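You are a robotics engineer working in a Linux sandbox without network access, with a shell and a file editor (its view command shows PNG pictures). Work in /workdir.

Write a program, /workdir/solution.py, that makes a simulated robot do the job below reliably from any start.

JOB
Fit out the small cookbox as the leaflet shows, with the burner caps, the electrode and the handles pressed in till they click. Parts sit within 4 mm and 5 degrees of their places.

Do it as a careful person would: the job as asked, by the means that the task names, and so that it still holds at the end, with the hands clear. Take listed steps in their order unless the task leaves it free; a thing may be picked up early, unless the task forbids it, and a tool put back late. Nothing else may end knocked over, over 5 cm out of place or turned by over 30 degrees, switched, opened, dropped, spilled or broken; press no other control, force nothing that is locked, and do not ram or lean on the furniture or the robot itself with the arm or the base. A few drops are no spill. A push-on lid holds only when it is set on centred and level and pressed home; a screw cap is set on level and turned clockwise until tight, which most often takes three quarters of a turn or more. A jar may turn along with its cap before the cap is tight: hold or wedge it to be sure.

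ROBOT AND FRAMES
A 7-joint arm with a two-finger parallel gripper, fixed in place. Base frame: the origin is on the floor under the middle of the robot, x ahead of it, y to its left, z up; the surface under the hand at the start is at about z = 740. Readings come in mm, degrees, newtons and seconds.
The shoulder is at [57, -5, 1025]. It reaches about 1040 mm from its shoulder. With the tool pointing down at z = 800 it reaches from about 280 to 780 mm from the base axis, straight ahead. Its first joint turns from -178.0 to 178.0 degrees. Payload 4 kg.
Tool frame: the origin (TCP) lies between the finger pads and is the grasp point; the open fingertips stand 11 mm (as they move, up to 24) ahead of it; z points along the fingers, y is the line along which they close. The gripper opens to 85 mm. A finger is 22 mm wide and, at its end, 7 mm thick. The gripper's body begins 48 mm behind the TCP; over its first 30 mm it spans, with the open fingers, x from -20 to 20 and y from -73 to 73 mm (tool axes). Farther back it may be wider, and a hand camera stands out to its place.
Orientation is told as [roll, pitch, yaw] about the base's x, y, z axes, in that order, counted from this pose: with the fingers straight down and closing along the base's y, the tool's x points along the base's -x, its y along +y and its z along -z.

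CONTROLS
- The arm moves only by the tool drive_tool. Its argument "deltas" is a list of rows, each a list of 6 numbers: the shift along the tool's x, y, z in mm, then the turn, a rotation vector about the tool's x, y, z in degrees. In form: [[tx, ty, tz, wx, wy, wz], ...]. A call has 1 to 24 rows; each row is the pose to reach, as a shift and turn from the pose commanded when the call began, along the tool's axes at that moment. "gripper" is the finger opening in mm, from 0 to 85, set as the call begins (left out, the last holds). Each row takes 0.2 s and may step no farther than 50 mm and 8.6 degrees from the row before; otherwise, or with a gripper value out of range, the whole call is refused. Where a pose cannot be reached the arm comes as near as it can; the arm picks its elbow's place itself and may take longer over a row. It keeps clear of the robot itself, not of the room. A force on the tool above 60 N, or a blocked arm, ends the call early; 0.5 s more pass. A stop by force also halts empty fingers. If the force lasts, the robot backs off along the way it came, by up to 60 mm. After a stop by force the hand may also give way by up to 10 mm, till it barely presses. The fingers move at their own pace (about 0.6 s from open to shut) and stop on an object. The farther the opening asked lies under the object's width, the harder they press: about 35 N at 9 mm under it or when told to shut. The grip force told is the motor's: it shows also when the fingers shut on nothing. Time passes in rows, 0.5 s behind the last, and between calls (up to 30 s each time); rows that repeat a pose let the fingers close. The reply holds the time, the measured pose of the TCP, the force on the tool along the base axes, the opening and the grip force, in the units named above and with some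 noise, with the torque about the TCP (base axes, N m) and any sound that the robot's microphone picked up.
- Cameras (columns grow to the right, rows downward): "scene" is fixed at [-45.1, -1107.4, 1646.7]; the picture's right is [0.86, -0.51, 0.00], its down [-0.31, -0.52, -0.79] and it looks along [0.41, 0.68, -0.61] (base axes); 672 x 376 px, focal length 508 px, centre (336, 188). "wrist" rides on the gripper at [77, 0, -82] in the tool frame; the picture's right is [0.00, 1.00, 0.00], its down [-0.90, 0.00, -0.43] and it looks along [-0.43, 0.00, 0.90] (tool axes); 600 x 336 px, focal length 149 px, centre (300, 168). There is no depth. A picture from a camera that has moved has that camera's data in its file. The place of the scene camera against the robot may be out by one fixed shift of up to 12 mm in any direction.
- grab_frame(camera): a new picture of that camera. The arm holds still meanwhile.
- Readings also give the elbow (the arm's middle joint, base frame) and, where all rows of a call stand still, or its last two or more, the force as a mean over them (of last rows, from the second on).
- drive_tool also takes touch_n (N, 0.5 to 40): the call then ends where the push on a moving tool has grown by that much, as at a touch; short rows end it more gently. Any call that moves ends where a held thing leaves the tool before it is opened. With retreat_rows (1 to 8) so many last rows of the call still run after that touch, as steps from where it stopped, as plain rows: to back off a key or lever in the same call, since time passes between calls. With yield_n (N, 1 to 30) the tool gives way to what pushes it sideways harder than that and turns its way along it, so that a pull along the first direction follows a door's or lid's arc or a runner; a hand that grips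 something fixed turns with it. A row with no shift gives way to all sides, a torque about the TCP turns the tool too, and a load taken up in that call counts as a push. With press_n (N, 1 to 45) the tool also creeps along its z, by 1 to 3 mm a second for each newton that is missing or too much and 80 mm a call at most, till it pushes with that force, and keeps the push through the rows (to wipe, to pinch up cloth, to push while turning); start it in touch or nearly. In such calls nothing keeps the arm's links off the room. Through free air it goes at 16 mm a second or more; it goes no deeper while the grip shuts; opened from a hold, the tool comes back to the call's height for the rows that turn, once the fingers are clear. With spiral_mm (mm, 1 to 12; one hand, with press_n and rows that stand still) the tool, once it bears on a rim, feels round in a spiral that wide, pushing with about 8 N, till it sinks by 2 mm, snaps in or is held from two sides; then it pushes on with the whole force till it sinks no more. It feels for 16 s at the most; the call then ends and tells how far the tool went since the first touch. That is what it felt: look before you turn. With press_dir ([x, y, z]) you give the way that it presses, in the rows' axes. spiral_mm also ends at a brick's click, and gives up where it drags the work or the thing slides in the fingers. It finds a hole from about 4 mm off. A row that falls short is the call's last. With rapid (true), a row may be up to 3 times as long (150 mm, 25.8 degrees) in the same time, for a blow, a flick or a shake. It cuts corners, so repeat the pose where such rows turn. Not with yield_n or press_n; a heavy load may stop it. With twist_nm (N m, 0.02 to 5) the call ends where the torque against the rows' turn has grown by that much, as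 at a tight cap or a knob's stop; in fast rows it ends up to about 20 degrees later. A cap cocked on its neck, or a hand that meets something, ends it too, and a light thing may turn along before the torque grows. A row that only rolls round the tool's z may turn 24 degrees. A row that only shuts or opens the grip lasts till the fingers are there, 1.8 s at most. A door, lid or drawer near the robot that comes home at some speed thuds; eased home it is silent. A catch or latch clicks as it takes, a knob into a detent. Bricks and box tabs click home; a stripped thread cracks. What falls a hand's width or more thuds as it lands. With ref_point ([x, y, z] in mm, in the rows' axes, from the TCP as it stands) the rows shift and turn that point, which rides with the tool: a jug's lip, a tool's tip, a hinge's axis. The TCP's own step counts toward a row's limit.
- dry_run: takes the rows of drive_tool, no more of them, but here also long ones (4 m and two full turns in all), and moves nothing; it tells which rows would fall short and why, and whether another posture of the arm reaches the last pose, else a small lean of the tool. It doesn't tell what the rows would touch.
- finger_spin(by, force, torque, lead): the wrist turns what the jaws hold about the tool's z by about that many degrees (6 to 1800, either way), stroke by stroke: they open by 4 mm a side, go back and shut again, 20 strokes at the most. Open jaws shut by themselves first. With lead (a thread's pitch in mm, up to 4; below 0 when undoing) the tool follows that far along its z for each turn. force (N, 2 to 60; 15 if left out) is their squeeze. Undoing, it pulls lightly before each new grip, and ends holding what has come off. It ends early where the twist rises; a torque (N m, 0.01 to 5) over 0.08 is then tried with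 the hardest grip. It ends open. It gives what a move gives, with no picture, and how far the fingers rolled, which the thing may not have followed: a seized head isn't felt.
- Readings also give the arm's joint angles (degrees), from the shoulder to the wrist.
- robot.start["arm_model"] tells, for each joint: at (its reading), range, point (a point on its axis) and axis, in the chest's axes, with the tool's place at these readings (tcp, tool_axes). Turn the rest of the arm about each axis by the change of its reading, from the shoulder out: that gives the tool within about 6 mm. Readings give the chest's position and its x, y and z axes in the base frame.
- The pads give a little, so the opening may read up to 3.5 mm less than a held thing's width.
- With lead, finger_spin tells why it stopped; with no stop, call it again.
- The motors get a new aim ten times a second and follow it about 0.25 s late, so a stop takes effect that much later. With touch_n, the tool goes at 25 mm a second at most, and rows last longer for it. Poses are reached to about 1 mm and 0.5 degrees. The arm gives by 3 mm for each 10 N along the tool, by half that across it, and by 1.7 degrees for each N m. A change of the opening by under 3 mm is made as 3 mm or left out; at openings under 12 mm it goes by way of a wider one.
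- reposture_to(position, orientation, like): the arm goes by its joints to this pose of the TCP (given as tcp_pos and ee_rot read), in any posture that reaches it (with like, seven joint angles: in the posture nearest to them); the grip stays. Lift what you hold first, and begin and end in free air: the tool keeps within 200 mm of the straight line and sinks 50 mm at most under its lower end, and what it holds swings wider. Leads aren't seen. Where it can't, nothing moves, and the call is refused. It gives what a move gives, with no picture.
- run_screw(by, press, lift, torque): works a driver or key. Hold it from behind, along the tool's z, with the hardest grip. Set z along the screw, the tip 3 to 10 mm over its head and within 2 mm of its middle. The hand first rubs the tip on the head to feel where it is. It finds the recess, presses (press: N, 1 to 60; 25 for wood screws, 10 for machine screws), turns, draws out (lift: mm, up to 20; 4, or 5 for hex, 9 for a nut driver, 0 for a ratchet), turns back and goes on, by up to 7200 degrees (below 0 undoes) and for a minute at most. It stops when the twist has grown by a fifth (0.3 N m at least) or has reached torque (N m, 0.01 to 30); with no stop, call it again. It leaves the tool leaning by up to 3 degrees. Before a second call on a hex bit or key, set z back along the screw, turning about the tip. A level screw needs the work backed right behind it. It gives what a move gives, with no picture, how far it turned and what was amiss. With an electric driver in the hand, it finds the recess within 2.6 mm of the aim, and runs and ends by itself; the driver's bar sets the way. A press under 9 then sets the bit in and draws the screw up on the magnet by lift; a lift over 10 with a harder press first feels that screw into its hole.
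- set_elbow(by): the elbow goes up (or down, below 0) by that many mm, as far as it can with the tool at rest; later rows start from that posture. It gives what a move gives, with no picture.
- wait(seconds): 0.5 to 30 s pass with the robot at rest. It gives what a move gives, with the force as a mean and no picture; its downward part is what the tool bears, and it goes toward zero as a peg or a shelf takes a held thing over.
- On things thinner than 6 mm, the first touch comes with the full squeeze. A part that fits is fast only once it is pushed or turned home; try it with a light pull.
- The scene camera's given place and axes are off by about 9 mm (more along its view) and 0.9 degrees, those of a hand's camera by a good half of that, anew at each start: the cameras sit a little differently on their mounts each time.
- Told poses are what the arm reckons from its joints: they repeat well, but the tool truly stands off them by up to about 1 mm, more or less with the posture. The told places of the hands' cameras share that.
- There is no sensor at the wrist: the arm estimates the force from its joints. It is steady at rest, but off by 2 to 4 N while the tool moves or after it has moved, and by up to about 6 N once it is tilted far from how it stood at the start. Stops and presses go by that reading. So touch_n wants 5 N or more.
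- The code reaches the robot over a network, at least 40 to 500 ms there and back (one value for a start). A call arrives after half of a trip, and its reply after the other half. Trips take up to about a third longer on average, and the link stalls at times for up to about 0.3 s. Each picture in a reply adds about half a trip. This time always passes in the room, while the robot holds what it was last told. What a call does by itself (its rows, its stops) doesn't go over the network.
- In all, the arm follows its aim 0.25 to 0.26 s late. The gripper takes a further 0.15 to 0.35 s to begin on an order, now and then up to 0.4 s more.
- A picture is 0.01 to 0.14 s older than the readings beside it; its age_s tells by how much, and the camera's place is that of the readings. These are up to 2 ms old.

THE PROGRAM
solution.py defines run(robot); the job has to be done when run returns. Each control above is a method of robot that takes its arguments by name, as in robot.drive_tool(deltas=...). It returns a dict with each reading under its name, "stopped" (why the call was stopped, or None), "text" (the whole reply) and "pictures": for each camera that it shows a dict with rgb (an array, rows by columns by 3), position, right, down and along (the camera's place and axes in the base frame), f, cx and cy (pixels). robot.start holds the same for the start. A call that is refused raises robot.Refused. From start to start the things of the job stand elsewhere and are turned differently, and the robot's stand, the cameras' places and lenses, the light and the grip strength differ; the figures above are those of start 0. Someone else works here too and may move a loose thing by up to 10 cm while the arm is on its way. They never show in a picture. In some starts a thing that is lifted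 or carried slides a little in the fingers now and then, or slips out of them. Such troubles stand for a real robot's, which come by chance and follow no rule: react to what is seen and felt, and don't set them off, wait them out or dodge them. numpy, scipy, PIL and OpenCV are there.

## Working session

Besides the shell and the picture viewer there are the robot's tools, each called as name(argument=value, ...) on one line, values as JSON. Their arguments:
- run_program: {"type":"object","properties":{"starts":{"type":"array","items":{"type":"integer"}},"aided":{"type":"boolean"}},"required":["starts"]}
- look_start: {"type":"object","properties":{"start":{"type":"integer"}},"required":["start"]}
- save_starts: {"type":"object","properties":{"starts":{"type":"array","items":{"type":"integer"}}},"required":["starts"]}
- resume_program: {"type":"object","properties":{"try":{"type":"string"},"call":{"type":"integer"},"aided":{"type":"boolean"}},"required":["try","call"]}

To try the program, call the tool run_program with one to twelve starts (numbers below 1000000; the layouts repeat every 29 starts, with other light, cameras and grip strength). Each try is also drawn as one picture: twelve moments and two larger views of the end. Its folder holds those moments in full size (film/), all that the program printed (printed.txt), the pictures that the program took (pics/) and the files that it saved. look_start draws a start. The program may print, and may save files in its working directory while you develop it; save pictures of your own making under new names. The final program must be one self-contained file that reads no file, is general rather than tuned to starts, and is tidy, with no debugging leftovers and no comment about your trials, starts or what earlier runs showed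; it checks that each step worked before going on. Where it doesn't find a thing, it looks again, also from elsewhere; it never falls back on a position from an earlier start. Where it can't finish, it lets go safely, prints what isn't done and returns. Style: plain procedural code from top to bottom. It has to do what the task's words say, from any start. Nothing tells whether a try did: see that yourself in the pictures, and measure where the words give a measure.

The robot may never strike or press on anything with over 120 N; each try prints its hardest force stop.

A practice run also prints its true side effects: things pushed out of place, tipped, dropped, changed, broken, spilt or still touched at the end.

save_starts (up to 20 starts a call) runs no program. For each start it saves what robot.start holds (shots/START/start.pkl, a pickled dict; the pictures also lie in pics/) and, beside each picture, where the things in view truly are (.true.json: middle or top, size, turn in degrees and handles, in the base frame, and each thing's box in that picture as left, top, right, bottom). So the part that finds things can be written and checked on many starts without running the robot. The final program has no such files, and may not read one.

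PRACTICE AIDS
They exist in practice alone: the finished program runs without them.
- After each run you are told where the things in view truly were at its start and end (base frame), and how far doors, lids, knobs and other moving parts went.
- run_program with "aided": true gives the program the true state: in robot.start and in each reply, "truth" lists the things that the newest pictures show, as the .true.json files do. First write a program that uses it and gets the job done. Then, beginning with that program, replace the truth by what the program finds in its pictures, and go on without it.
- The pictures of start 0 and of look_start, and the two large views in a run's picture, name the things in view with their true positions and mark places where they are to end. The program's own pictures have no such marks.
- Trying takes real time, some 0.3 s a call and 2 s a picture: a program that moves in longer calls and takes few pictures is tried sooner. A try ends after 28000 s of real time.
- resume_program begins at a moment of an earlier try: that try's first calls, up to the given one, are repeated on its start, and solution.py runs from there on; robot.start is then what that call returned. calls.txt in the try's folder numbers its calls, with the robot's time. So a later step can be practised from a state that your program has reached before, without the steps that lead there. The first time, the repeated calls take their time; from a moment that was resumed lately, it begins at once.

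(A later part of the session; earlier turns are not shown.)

View /workdir/v/a.png

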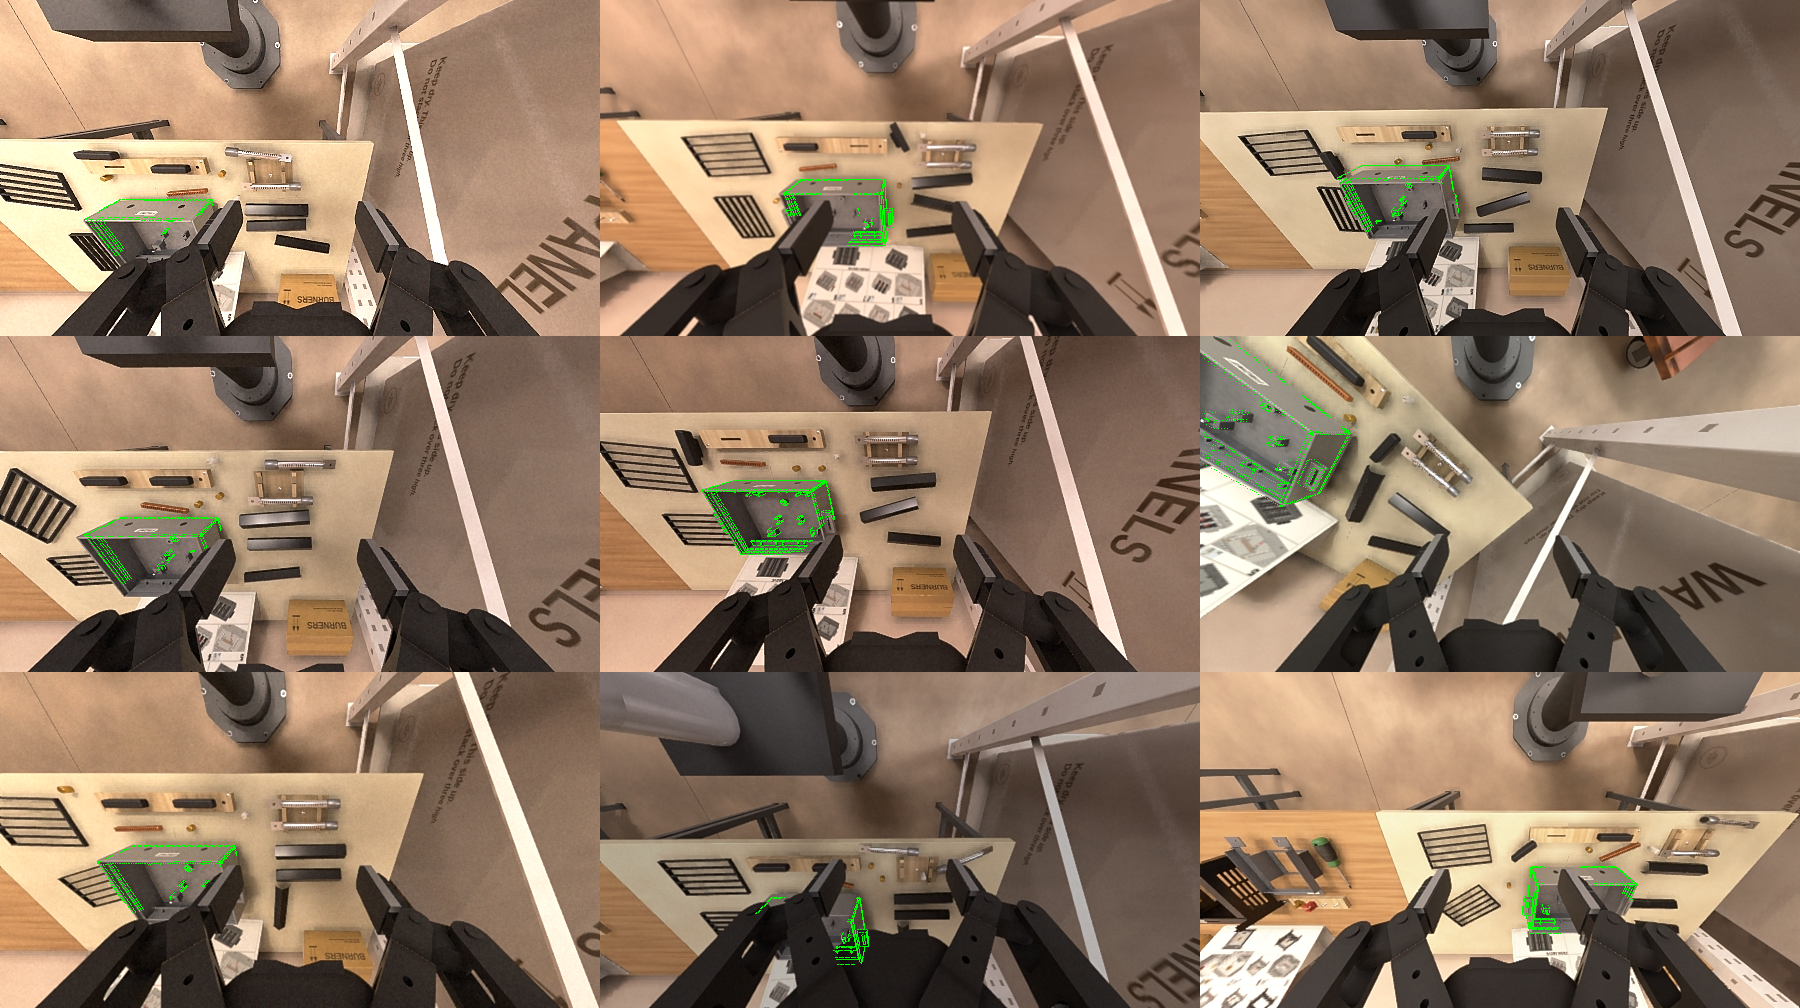

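run_program(starts=[0,1,2,3,4,5,6,7,8,9,10,11], aided=true)

```text
start 0: the program ran to its end; ended at 54 s after 36 calls; force stops 0; side effects: none; picture: runs/011_start0/film.png
truly, at the start (base frame, mm): short burner middle [389.0, 365.0, 754.0], turned -166.0 degrees; small grate middle [436.0, -461.0, 745.0], turned -22.0 degrees; short burner middle [453.0, 269.0, 759.0], turned 180.0 degrees; small grate middle [678.0, -434.0, 745.0], turned -8.0 degrees; short heat tent middle [528.0, 258.0, 752.0], turned -166.0 degrees; short heat tent middle [649.0, 278.0, 752.0], turned 12.0 degrees; short heat tent middle [797.0, 265.0, 752.0], turned 23.0 degrees; crossover tube middle [453.0, -10.0, 747.0], turned -69.0 degrees; burner cap middle [437.0, 119.0, 749.0], turned 82.0 degrees; burner cap middle [410.0, 169.0, 749.0], turned 131.0 degrees; carry handle middle [396.0, 19.0, 763.0], turned 0.0 degrees; carry handle middle [457.0, -274.0, 757.0], turned -69.0 degrees; spark electrode middle [476.0, 72.0, 760.0], turned -43.0 degrees; small cookbox middle [619.0, -59.0, 786.0], turned -90.0 degrees
truly, at the end (base frame, mm): short burner middle [389.0, 365.0, 754.0], turned -166.0 degrees; small grate middle [436.0, -461.0, 745.0], turned -22.0 degrees; short burner middle [453.0, 269.0, 759.0], turned 180.0 degrees; small grate middle [678.0, -434.0, 745.0], turned -8.0 degrees; short heat tent middle [528.0, 258.0, 752.0], turned -166.0 degrees; short heat tent middle [649.0, 278.0, 752.0], turned 12.0 degrees; short heat tent middle [797.0, 265.0, 752.0], turned 23.0 degrees; crossover tube middle [453.0, -10.0, 747.0], turned -69.0 degrees; burner cap middle [437.0, 119.0, 749.0], turned 82.0 degrees; burner cap middle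 [410.0, 169.0, 749.0], turned 131.0 degrees; carry handle middle [396.0, 19.0, 763.0], turned 0.0 degrees; carry handle middle [457.0, -274.0, 757.0], turned -69.0 degrees; spark electrode middle [476.0, 72.0, 760.0], turned -43.0 degrees; small cookbox middle [619.0, -59.0, 786.0], turned -90.0 degrees

start 1: the program ran to its end; ended at 52 s after 36 calls; force stops 0; side effects: none; picture: runs/011_start1/film.png
truly, at the start (base frame, mm): short burner middle [226.0, 376.0, 750.0], turned 123.0 degrees; small grate middle [562.0, -24.0, 745.0], turned 45.0 degrees; short burner middle [235.0, 596.0, 750.0], turned -136.0 degrees; small grate middle [807.0, 106.0, 745.0], turned 93.0 degrees; short heat tent middle [159.0, 510.0, 752.0], turned 42.0 degrees; short heat tent middle [475.0, 550.0, 752.0], turned 49.0 degrees; short heat tent middle [303.0, 601.0, 752.0], turned 46.0 degrees; crossover tube middle [311.0, 295.0, 747.0], turned 143.0 degrees; burner cap middle [340.0, 481.0, 749.0], turned -159.0 degrees; carry handle middle [70.0, 347.0, 750.0], turned 46.0 degrees; carry handle middle [379.0, 110.0, 763.0], turned 45.0 degrees; spark electrode middle [422.0, 189.0, 760.0], turned -163.0 degrees; small cookbox middle [479.0, 325.0, 786.0], turned -45.0 degrees
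truly, at the end (base frame, mm): short burner middle [226.0, 376.0, 750.0], turned 123.0 degrees; small grate middle [562.0, -24.0, 745.0], turned 45.0 degrees; short burner middle [235.0, 596.0, 750.0], turned -136.0 degrees; small grate middle [807.0, 106.0, 745.0], turned 93.0 degrees; short heat tent middle [159.0, 510.0, 752.0], turned 42.0 degrees; short heat tent middle [475.0, 550.0, 752.0], turned 49.0 degrees; short heat tent middle [303.0, 601.0, 752.0], turned 46.0 degrees; crossover tube middle [311.0, 295.0, 747.0], turned 143.0 degrees; burner cap middle [340.0, 481.0, 749.0], turned -159.0 degrees; carry handle middle [70.0, 347.0, 750.0], turned 46.0 degrees; carry handle middle [379.0, 110.0, 763.0], turned 45.0 degrees; spark electrode middle [422.0, 189.0, 760.0], turned -163.0 degrees; small cookbox middle [479.0, 325.0, 786.0], turned -45.0 degrees

start 2: the program ran to its end; ended at 55 s after 36 calls; force stops 0; side effects: none; picture: runs/011_start2/film.png
truly, at the start (base frame, mm): short burner middle [299.0, 469.0, 759.0], turned 180.0 degrees; small grate middle [325.0, -176.0, 745.0], turned 2.0 degrees; short burner middle [353.0, 469.0, 759.0], turned 180.0 degrees; small grate middle [643.0, -278.0, 745.0], turned -147.0 degrees; short heat tent middle [420.0, 448.0, 752.0], turned -2.0 degrees; short heat tent middle [491.0, 432.0, 752.0], turned 2.0 degrees; short heat tent middle [648.0, 433.0, 752.0], turned -166.0 degrees; crossover tube middle [368.0, 260.0, 747.0], turned -69.0 degrees; burner cap middle [356.0, 158.0, 749.0], turned -123.0 degrees; burner cap middle [323.0, 344.0, 749.0], turned -157.0 degrees; carry handle middle [254.0, 0.0, 757.0], turned -171.0 degrees; carry handle middle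 [255.0, 133.0, 757.0], turned 177.0 degrees; spark electrode middle [249.0, 411.0, 760.0], turned -22.0 degrees; small cookbox middle [519.0, 141.0, 786.0], turned -90.0 degrees
truly, at the end (base frame, mm): short burner middle [299.0, 469.0, 759.0], turned 180.0 degrees; small grate middle [325.0, -176.0, 745.0], turned 2.0 degrees; short burner middle [353.0, 469.0, 759.0], turned 180.0 degrees; small grate middle [643.0, -278.0, 745.0], turned -147.0 degrees; short heat tent middle [420.0, 448.0, 752.0], turned -2.0 degrees; short heat tent middle [491.0, 432.0, 752.0], turned 2.0 degrees; short heat tent middle [648.0, 433.0, 752.0], turned -166.0 degrees; crossover tube middle [368.0, 260.0, 747.0], turned -69.0 degrees; burner cap middle [356.0, 158.0, 749.0], turned -123.0 degrees; burner cap middle [323.0, 344.0, 749.0], turned -157.0 degrees; carry handle middle [254.0, 0.0, 757.0], turned -171.0 degrees; carry handle middle [255.0, 133.0, 757.0], turned 177.0 degrees; spark electrode middle [249.0, 411.0, 760.0], turned -22.0 degrees; small cookbox middle [519.0, 141.0, 786.0], turned -90.0 degrees

start 3: the program ran to its end; ended at 52 s after 36 calls; force stops 0; side effects: none; picture: runs/011_start3/film.png
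truly, at the start (base frame, mm): short burner middle [414.0, 245.0, 751.0], turned -6.0 degrees; small grate middle [521.0, -434.0, 745.0], turned -10.0 degrees; short burner middle [503.0, 269.0, 759.0], turned 180.0 degrees; small grate middle [812.0, -382.0, 745.0], turned -90.0 degrees; short heat tent middle [599.0, 278.0, 752.0], turned 0.0 degrees; short heat tent middle [665.0, 273.0, 752.0], turned 3.0 degrees; short heat tent middle [754.0, 358.0, 752.0], turned 166.0 degrees; crossover tube middle [533.0, 18.0, 747.0], turned -84.0 degrees; burner cap middle [470.0, 134.0, 749.0], turned 132.0 degrees; burner cap middle [485.0, -194.0, 749.0], turned 34.0 degrees; carry handle middle [446.0, 19.0, 763.0], turned 0.0 degrees; carry handle middle [412.0, -160.0, 757.0], turned -2.0 degrees; spark electrode middle [549.0, 165.0, 760.0], turned -61.0 degrees
truly, at the end (base frame, mm): short burner middle [414.0, 245.0, 751.0], turned -6.0 degrees; small grate middle [521.0, -434.0, 745.0], turned -10.0 degrees; short burner middle [503.0, 269.0, 759.0], turned 180.0 degrees; small grate middle [812.0, -382.0, 745.0], turned -90.0 degrees; short heat tent middle [599.0, 278.0, 752.0], turned 0.0 degrees; short heat tent middle [665.0, 273.0, 752.0], turned 3.0 degrees; short heat tent middle [754.0, 358.0, 752.0], turned 166.0 degrees; crossover tube middle [533.0, 18.0, 747.0], turned -84.0 degrees; burner cap middle [470.0, 134.0, 749.0], turned 132.0 degrees; burner cap middle [485.0, -194.0, 749.0], turned 34.0 degrees; carry handle middle [446.0, 19.0, 763.0], turned 0.0 degrees; carry handle middle [412.0, -160.0, 757.0], turned -2.0 degrees; spark electrode middle [549.0, 165.0, 760.0], turned -61.0 degrees; small cookbox middle [669.0, -59.0,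 786.0], turned -90.0 degrees

start 4: the program ran to its end; ended at 53 s after 36 calls; force stops 0; side effects: none; picture: runs/011_start4/film.png
truly, at the start (base frame, mm): short burner middle [299.0, 469.0, 759.0], turned 180.0 degrees; small grate middle [325.0, -205.0, 745.0], turned 171.0 degrees; short burner middle [353.0, 469.0, 759.0], turned 180.0 degrees; small grate middle [587.0, -230.0, 745.0], turned 95.0 degrees; short heat tent middle [417.0, 508.0, 752.0], turned 3.0 degrees; short heat tent middle [498.0, 575.0, 752.0], turned -178.0 degrees; short heat tent middle [696.0, 459.0, 752.0], turned 22.0 degrees; crossover tube middle [253.0, 145.0, 747.0], turned -98.0 degrees; burner cap middle [346.0, 57.0, 749.0], turned -180.0 degrees; burner cap middle [358.0, -37.0, 749.0], turned 28.0 degrees; carry handle middle [437.0, 370.0, 757.0], turned 74.0 degrees; carry handle middle [575.0, -104.0, 757.0], turned 53.0 degrees; spark electrode middle [378.0, 47.0, 760.0], turned -170.0 degrees; small cookbox middle [519.0, 141.0, 786.0], turned -90.0 degrees
truly, at the end (base frame, mm): short burner middle [299.0, 469.0, 759.0], turned 180.0 degrees; small grate middle [325.0, -205.0, 745.0], turned 171.0 degrees; short burner middle [353.0, 469.0, 759.0], turned 180.0 degrees; small grate middle [587.0, -230.0, 745.0], turned 95.0 degrees; short heat tent middle [417.0, 508.0, 752.0], turned 3.0 degrees; short heat tent middle [498.0, 575.0, 752.0], turned -178.0 degrees; short heat tent middle [696.0, 459.0, 752.0], turned 22.0 degrees; crossover tube middle [253.0, 145.0, 747.0], turned -98.0 degrees; burner cap middle [346.0, 57.0, 749.0], turned -180.0 degrees; burner cap middle [358.0, -37.0, 749.0], turned 28.0 degrees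; carry handle middle [437.0, 370.0, 757.0], turned 74.0 degrees; carry handle middle [575.0, -104.0, 757.0], turned 53.0 degrees; spark electrode middle [378.0, 47.0, 760.0], turned -170.0 degrees; small cookbox middle [519.0, 141.0, 786.0], turned -90.0 degrees

start 5: the program ran to its end; ended at 62 s after 36 calls; force stops 0; side effects: none; picture: runs/011_start5/film.png
truly, at the start (base frame, mm): short burner middle [499.0, 269.0, 759.0], turned 180.0 degrees; small grate middle [535.0, -386.0, 745.0], turned 4.0 degrees; short burner middle [553.0, 269.0, 759.0], turned 180.0 degrees; small grate middle [786.0, -441.0, 745.0], turned 93.0 degrees; short heat tent middle [619.0, 273.0, 752.0], turned 6.0 degrees; short heat tent middle [715.0, 275.0, 752.0], turned -14.0 degrees; short heat tent middle [848.0, 261.0, 752.0], turned -171.0 degrees; crossover tube middle [571.0, -122.0, 747.0], turned 96.0 degrees; burner cap middle [634.0, 135.0, 749.0], turned 78.0 degrees; burner cap middle [700.0, -295.0, 749.0], turned -113.0 degrees; carry handle middle [476.0, 131.0, 750.0], turned -79.0 degrees; carry handle middle [496.0, -140.0, 763.0], turned 0.0 degrees; spark electrode middle [462.0, 197.0, 760.0], turned 135.0 degrees
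truly, at the end (base frame, mm): short burner middle [499.0, 269.0, 759.0], turned 180.0 degrees; small grate middle [535.0, -386.0, 745.0], turned 4.0 degrees; short burner middle [553.0, 269.0, 759.0], turned 180.0 degrees; small grate middle [786.0, -441.0, 745.0], turned 93.0 degrees; short heat tent middle [619.0, 273.0, 752.0], turned 6.0 degrees; short heat tent middle [715.0, 275.0, 752.0], turned -14.0 degrees; short heat tent middle [848.0, 261.0, 752.0], turned -171.0 degrees; crossover tube middle [571.0, -122.0, 747.0], turned 96.0 degrees; burner cap middle [634.0, 135.0, 749.0], turned 78.0 degrees; burner cap middle [700.0, -295.0, 749.0], turned -113.0 degrees; carry handle middle [476.0, 131.0, 750.0], turned -79.0 degrees; carry handle middle [496.0, -140.0, 763.0], turned 0.0 degrees; spark electrode middle [462.0, 197.0, 760.0], turned 135.0 degrees; small cookbox middle [719.0, -59.0, 786.0], turned -90.0 degrees

start 6: the program ran to its end; ended at 59 s after 36 calls; force stops 0; side effects: none; picture: runs/011_start6/film.png
truly, at the start (base frame, mm): short burner middle [399.0, 269.0, 759.0], turned 180.0 degrees; small grate middle [456.0, -415.0, 745.0], turned 4.0 degrees; short burner middle [453.0, 269.0, 759.0], turned 180.0 degrees; small grate middle [682.0, -328.0, 745.0], turned -94.0 degrees; short heat tent middle [540.0, 278.0, 752.0], turned -5.0 degrees; short heat tent middle [774.0, 194.0, 752.0], turned -179.0 degrees; short heat tent middle [658.0, 249.0, 752.0], turned -160.0 degrees; crossover tube middle [482.0, 55.0, 747.0], turned -84.0 degrees; burner cap middle [483.0, -79.0, 749.0], turned 165.0 degrees; burner cap middle [437.0, 27.0, 749.0], turned -20.0 degrees; carry handle middle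 [396.0, 19.0, 763.0], turned 0.0 degrees; carry handle middle [489.0, -271.0, 757.0], turned 94.0 degrees; spark electrode middle [444.0, 120.0, 760.0], turned -36.0 degrees
truly, at the end (base frame, mm): short burner middle [399.0, 269.0, 759.0], turned 180.0 degrees; small grate middle [456.0, -415.0, 745.0], turned 4.0 degrees; short burner middle [453.0, 269.0, 759.0], turned 180.0 degrees; small grate middle [682.0, -328.0, 745.0], turned -94.0 degrees; short heat tent middle [540.0, 278.0, 752.0], turned -5.0 degrees; short heat tent middle [774.0, 194.0, 752.0], turned -179.0 degrees; short heat tent middle [658.0, 249.0, 752.0], turned -160.0 degrees; crossover tube middle [482.0, 55.0, 747.0], turned -84.0 degrees; burner cap middle [483.0, -79.0, 749.0], turned 165.0 degrees; burner cap middle [437.0, 27.0, 749.0], turned -20.0 degrees; carry handle middle [396.0, 19.0, 763.0], turned 0.0 degrees; carry handle middle [489.0, -271.0, 757.0], turned 94.0 degrees; spark electrode middle [444.0, 120.0, 760.0], turned -36.0 degrees; small cookbox middle [619.0, -59.0, 786.0], turned -90.0 degrees

start 7: the program ran to its end; ended at 60 s after 37 calls; force stops 0; side effects: none; picture: runs/011_start7/film.png
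truly, at the start (base frame, mm): short burner middle [426.0, 271.0, 756.0], turned -169.0 degrees; small grate middle [511.0, -299.0, 745.0], turned 0.0 degrees; short burner middle [471.0, 490.0, 752.0], turned 31.0 degrees; small grate middle [729.0, -274.0, 745.0], turned -32.0 degrees; short heat tent middle [592.0, 370.0, 752.0], turned 1.0 degrees; short heat tent middle [690.0, 411.0, 752.0], turned -6.0 degrees; short heat tent middle [787.0, 372.0, 752.0], turned 15.0 degrees; crossover tube middle [413.0, -58.0, 747.0], turned 92.0 degrees; burner cap middle [646.0, 257.0, 749.0], turned -28.0 degrees; burner cap middle [472.0, -170.0, 749.0], turned -104.0 degrees; carry handle middle [515.0, 176.0, 757.0], turned -156.0 degrees; carry handle middle [446.0, -40.0, 763.0], turned 0.0 degrees; spark electrode middle [401.0, 381.0, 760.0], turned -72.0 degrees; small cookbox middle [669.0, 41.0, 786.0], turned -90.0 degrees
truly, at the end (base frame, mm): short burner middle [426.0, 271.0, 756.0], turned -169.0 degrees; small grate middle [511.0, -299.0, 745.0], turned 0.0 degrees; short burner middle [471.0, 490.0, 752.0], turned 31.0 degrees; small grate middle [729.0, -274.0, 745.0], turned -32.0 degrees; short heat tent middle [592.0, 370.0, 752.0], turned 1.0 degrees; short heat tent middle [690.0, 411.0, 752.0], turned -6.0 degrees; short heat tent middle [787.0, 372.0, 752.0], turned 15.0 degrees; crossover tube middle [413.0, -58.0, 747.0], turned 92.0 degrees; burner cap middle [646.0, 257.0, 749.0], turned -28.0 degrees; burner cap middle [472.0, -170.0, 749.0], turned -104.0 degrees; carry handle middle [515.0, 176.0, 757.0], turned -156.0 degrees; carry handle middle [446.0, -40.0, 763.0], turned 0.0 degrees; spark electrode middle [401.0, 381.0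, 760.0], turned -72.0 degrees; small cookbox middle [669.0, 41.0, 786.0], turned -90.0 degrees

start 8: the program ran to its end; ended at 59 s after 36 calls; force stops 0; side effects: none; picture: runs/011_start8/film.png
truly, at the start (base frame, mm): short burner middle [363.0, 270.0, 750.0], turned 0.0 degrees; small grate middle [485.0, -465.0, 745.0], turned 38.0 degrees; short burner middle [453.0, 219.0, 759.0], turned 180.0 degrees; small grate middle [719.0, -449.0, 745.0], turned -175.0 degrees; short heat tent middle [517.0, 198.0, 752.0], turned 4.0 degrees; short heat tent middle [742.0, 174.0, 752.0], turned 8.0 degrees; short heat tent middle [605.0, 206.0, 752.0], turned 1.0 degrees; crossover tube middle [479.0, -97.0, 747.0], turned 80.0 degrees; burner cap middle [467.0, -2.0, 749.0], turned 75.0 degrees; burner cap middle [443.0, 60.0, 749.0], turned -123.0 degrees; carry handle middle [396.0, -31.0, 763.0], turned 0.0 degrees; carry handle middle [396.0, -190.0, 763.0], turned 0.0 degrees; spark electrode middle [352.0, 70.0, 760.0], turned -95.0 degrees
truly, at the end (base frame, mm): short burner middle [363.0, 270.0, 750.0], turned 0.0 degrees; small grate middle [485.0, -465.0, 745.0], turned 38.0 degrees; short burner middle [453.0, 219.0, 759.0], turned 180.0 degrees; small grate middle [719.0, -449.0, 745.0], turned -175.0 degrees; short heat tent middle [517.0, 198.0, 752.0], turned 4.0 degrees; short heat tent middle [742.0, 174.0, 752.0], turned 8.0 degrees; short heat tent middle [605.0, 206.0, 752.0], turned 1.0 degrees; crossover tube middle [479.0, -97.0, 747.0], turned 80.0 degrees; burner cap middle [467.0, -2.0, 749.0], turned 75.0 degrees; burner cap middle [443.0, 60.0, 749.0], turned -123.0 degrees; carry handle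 middle [396.0, -31.0, 763.0], turned 0.0 degrees; carry handle middle [396.0, -190.0, 763.0], turned 0.0 degrees; spark electrode middle [352.0, 70.0, 760.0], turned -95.0 degrees; small cookbox middle [619.0, -109.0, 786.0], turned -90.0 degrees

start 9: the program ran to its end; ended at 51 s after 36 calls; force stops 0; side effects: none; picture: runs/011_start9/film.png
truly, at the start (base frame, mm): short burner middle [399.0, 369.0, 759.0], turned 180.0 degrees; small grate middle [464.0, -263.0, 745.0], turned 175.0 degrees; short burner middle [453.0, 369.0, 759.0], turned 180.0 degrees; small grate middle [687.0, -315.0, 745.0], turned 150.0 degrees; short heat tent middle [532.0, 394.0, 752.0], turned 0.0 degrees; short heat tent middle [611.0, 366.0, 752.0], turned 0.0 degrees; short heat tent middle [754.0, 338.0, 752.0], turned -75.0 degrees; crossover tube middle [582.0, 233.0, 747.0], turned 3.0 degrees; burner cap middle [454.0, -109.0, 749.0], turned 105.0 degrees; burner cap middle [437.0, 228.0, 749.0], turned 121.0 degrees; carry handle middle [396.0, 119.0, 763.0], turned 0.0 degrees; carry handle middle [396.0, -40.0, 763.0], turned 0.0 degrees; spark electrode middle [449.0, 187.0, 760.0], turned 130.0 degrees; small cookbox middle [619.0, 41.0, 786.0], turned -90.0 degrees
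truly, at the end (base frame, mm): short burner middle [399.0, 369.0, 759.0], turned 180.0 degrees; small grate middle [464.0, -263.0, 745.0], turned 175.0 degrees; short burner middle [453.0, 369.0, 759.0], turned 180.0 degrees; small grate middle [687.0, -315.0, 745.0], turned 150.0 degrees; short heat tent middle [532.0, 394.0, 752.0], turned 0.0 degrees; short heat tent middle [611.0, 366.0, 752.0], turned 0.0 degrees; short heat tent middle [754.0, 338.0, 752.0], turned -75.0 degrees; crossover tube middle [582.0, 233.0, 747.0], turned 3.0 degrees; burner cap middle [454.0, -109.0, 749.0], turned 105.0 degrees; burner cap middle [437.0, 228.0, 749.0], turned 121.0 degrees; carry handle middle [396.0, 119.0, 763.0], turned 0.0 degrees; carry handle middle [396.0, -40.0, 763.0], turned 0.0 degrees; spark electrode middle [449.0, 187.0, 760.0], turned 130.0 degrees; small cookbox middle [619.0, 41.0, 786.0], turned -90.0 degrees

start 10: the program ran to its end; ended at 64 s after 37 calls; force stops 0; side effects: none; picture: runs/011_start10/film.png
truly, at the start (base frame, mm): short burner middle [349.0, 319.0, 759.0], turned 180.0 degrees; small grate middle [407.0, -373.0, 745.0], turned 170.0 degrees; short burner middle [403.0, 319.0, 759.0], turned 180.0 degrees; small grate middle [637.0, -327.0, 745.0], turned -3.0 degrees; short heat tent middle [490.0, 338.0, 752.0], turned -1.0 degrees; short heat tent middle [588.0, 305.0, 752.0], turned 3.0 degrees; short heat tent middle [690.0, 298.0, 752.0], turned -18.0 degrees; crossover tube middle [308.0, -62.0, 747.0], turned -83.0 degrees; burner cap middle [431.0, 34.0, 749.0], turned -2.0 degrees; burner cap middle [433.0, -232.0, 749.0], turned -131.0 degrees; carry handle middle [302.0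, 239.0, 757.0], turned -1.0 degrees; carry handle middle [392.0, -38.0, 760.0], turned 132.0 degrees; spark electrode middle [422.0, 161.0, 760.0], turned -10.0 degrees; small cookbox middle [569.0, -9.0, 786.0], turned -90.0 degrees
truly, at the end (base frame, mm): short burner middle [349.0, 319.0, 759.0], turned 180.0 degrees; small grate middle [407.0, -373.0, 745.0], turned 170.0 degrees; short burner middle [403.0, 319.0, 759.0], turned 180.0 degrees; small grate middle [637.0, -327.0, 745.0], turned -3.0 degrees; short heat tent middle [490.0, 338.0, 752.0], turned -1.0 degrees; short heat tent middle [588.0, 305.0, 752.0], turned 3.0 degrees; short heat tent middle [690.0, 298.0, 752.0], turned -18.0 degrees; crossover tube middle [308.0, -62.0, 747.0], turned -83.0 degrees; burner cap middle [431.0, 34.0, 749.0], turned -2.0 degrees; burner cap middle [433.0, -232.0, 749.0], turned -131.0 degrees; carry handle middle [302.0, 239.0, 757.0], turned -1.0 degrees; carry handle middle [392.0, -38.0, 760.0], turned 132.0 degrees; spark electrode middle [422.0, 161.0, 760.0], turned -10.0 degrees; small cookbox middle [569.0, -9.0, 786.0], turned -90.0 degrees

start 11: the program ran to its end; ended at 66 s after 37 calls; force stops 0; side effects: none; picture: runs/011_start11/film.png
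truly, at the start (base frame, mm): short burner middle [449.0, 269.0, 759.0], turned 180.0 degrees; small grate middle [480.0, -384.0, 745.0], turned -3.0 degrees; short burner middle [503.0, 269.0, 759.0], turned 180.0 degrees; small grate middle [718.0, -396.0, 745.0], turned -25.0 degrees; short heat tent middle [587.0, 314.0, 752.0], turned 0.0 degrees; short heat tent middle [671.0, 298.0, 752.0], turned 4.0 degrees; short heat tent middle [799.0, 359.0, 752.0], turned 135.0 degrees; crossover tube middle [511.0, 91.0, 747.0], turned -76.0 degrees; burner cap middle [505.0, -249.0, 749.0], turned 136.0 degrees; carry handle middle [518.0, -7.0, 750.0], turned 7.0 degrees; carry handle middle [408.0, -184.0, 757.0], turned 7.0 degrees; spark electrode middle [415.0, -1.0, 760.0], turned 73.0 degrees; small cookbox middle [669.0, -59.0, 786.0], turned -90.0 degrees
truly, at the end (base frame, mm): short burner middle [449.0, 269.0, 759.0], turned 180.0 degrees; small grate middle [480.0, -384.0, 745.0], turned -3.0 degrees; short burner middle [503.0, 269.0, 759.0], turned 180.0 degrees; small grate middle [718.0, -396.0, 745.0], turned -25.0 degrees; short heat tent middle [587.0, 314.0, 752.0], turned 0.0 degrees; short heat tent middle [671.0, 298.0, 752.0], turned 4.0 degrees; short heat tent middle [799.0, 359.0, 752.0], turned 135.0 degrees; crossover tube middle [511.0, 91.0, 747.0], turned -76.0 degrees; burner cap middle [505.0, -249.0, 749.0], turned 136.0 degrees; carry handle middle [518.0, -7.0, 750.0], turned 7.0 degrees; carry handle middle [408.0, -184.0, 757.0], turned 7.0 degrees; spark electrode middle [415.0, -1.0, 760.0], turned 73.0 degrees; small cookbox middle [669.0, -59.0, 786.0], turned -90.0 degrees
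```

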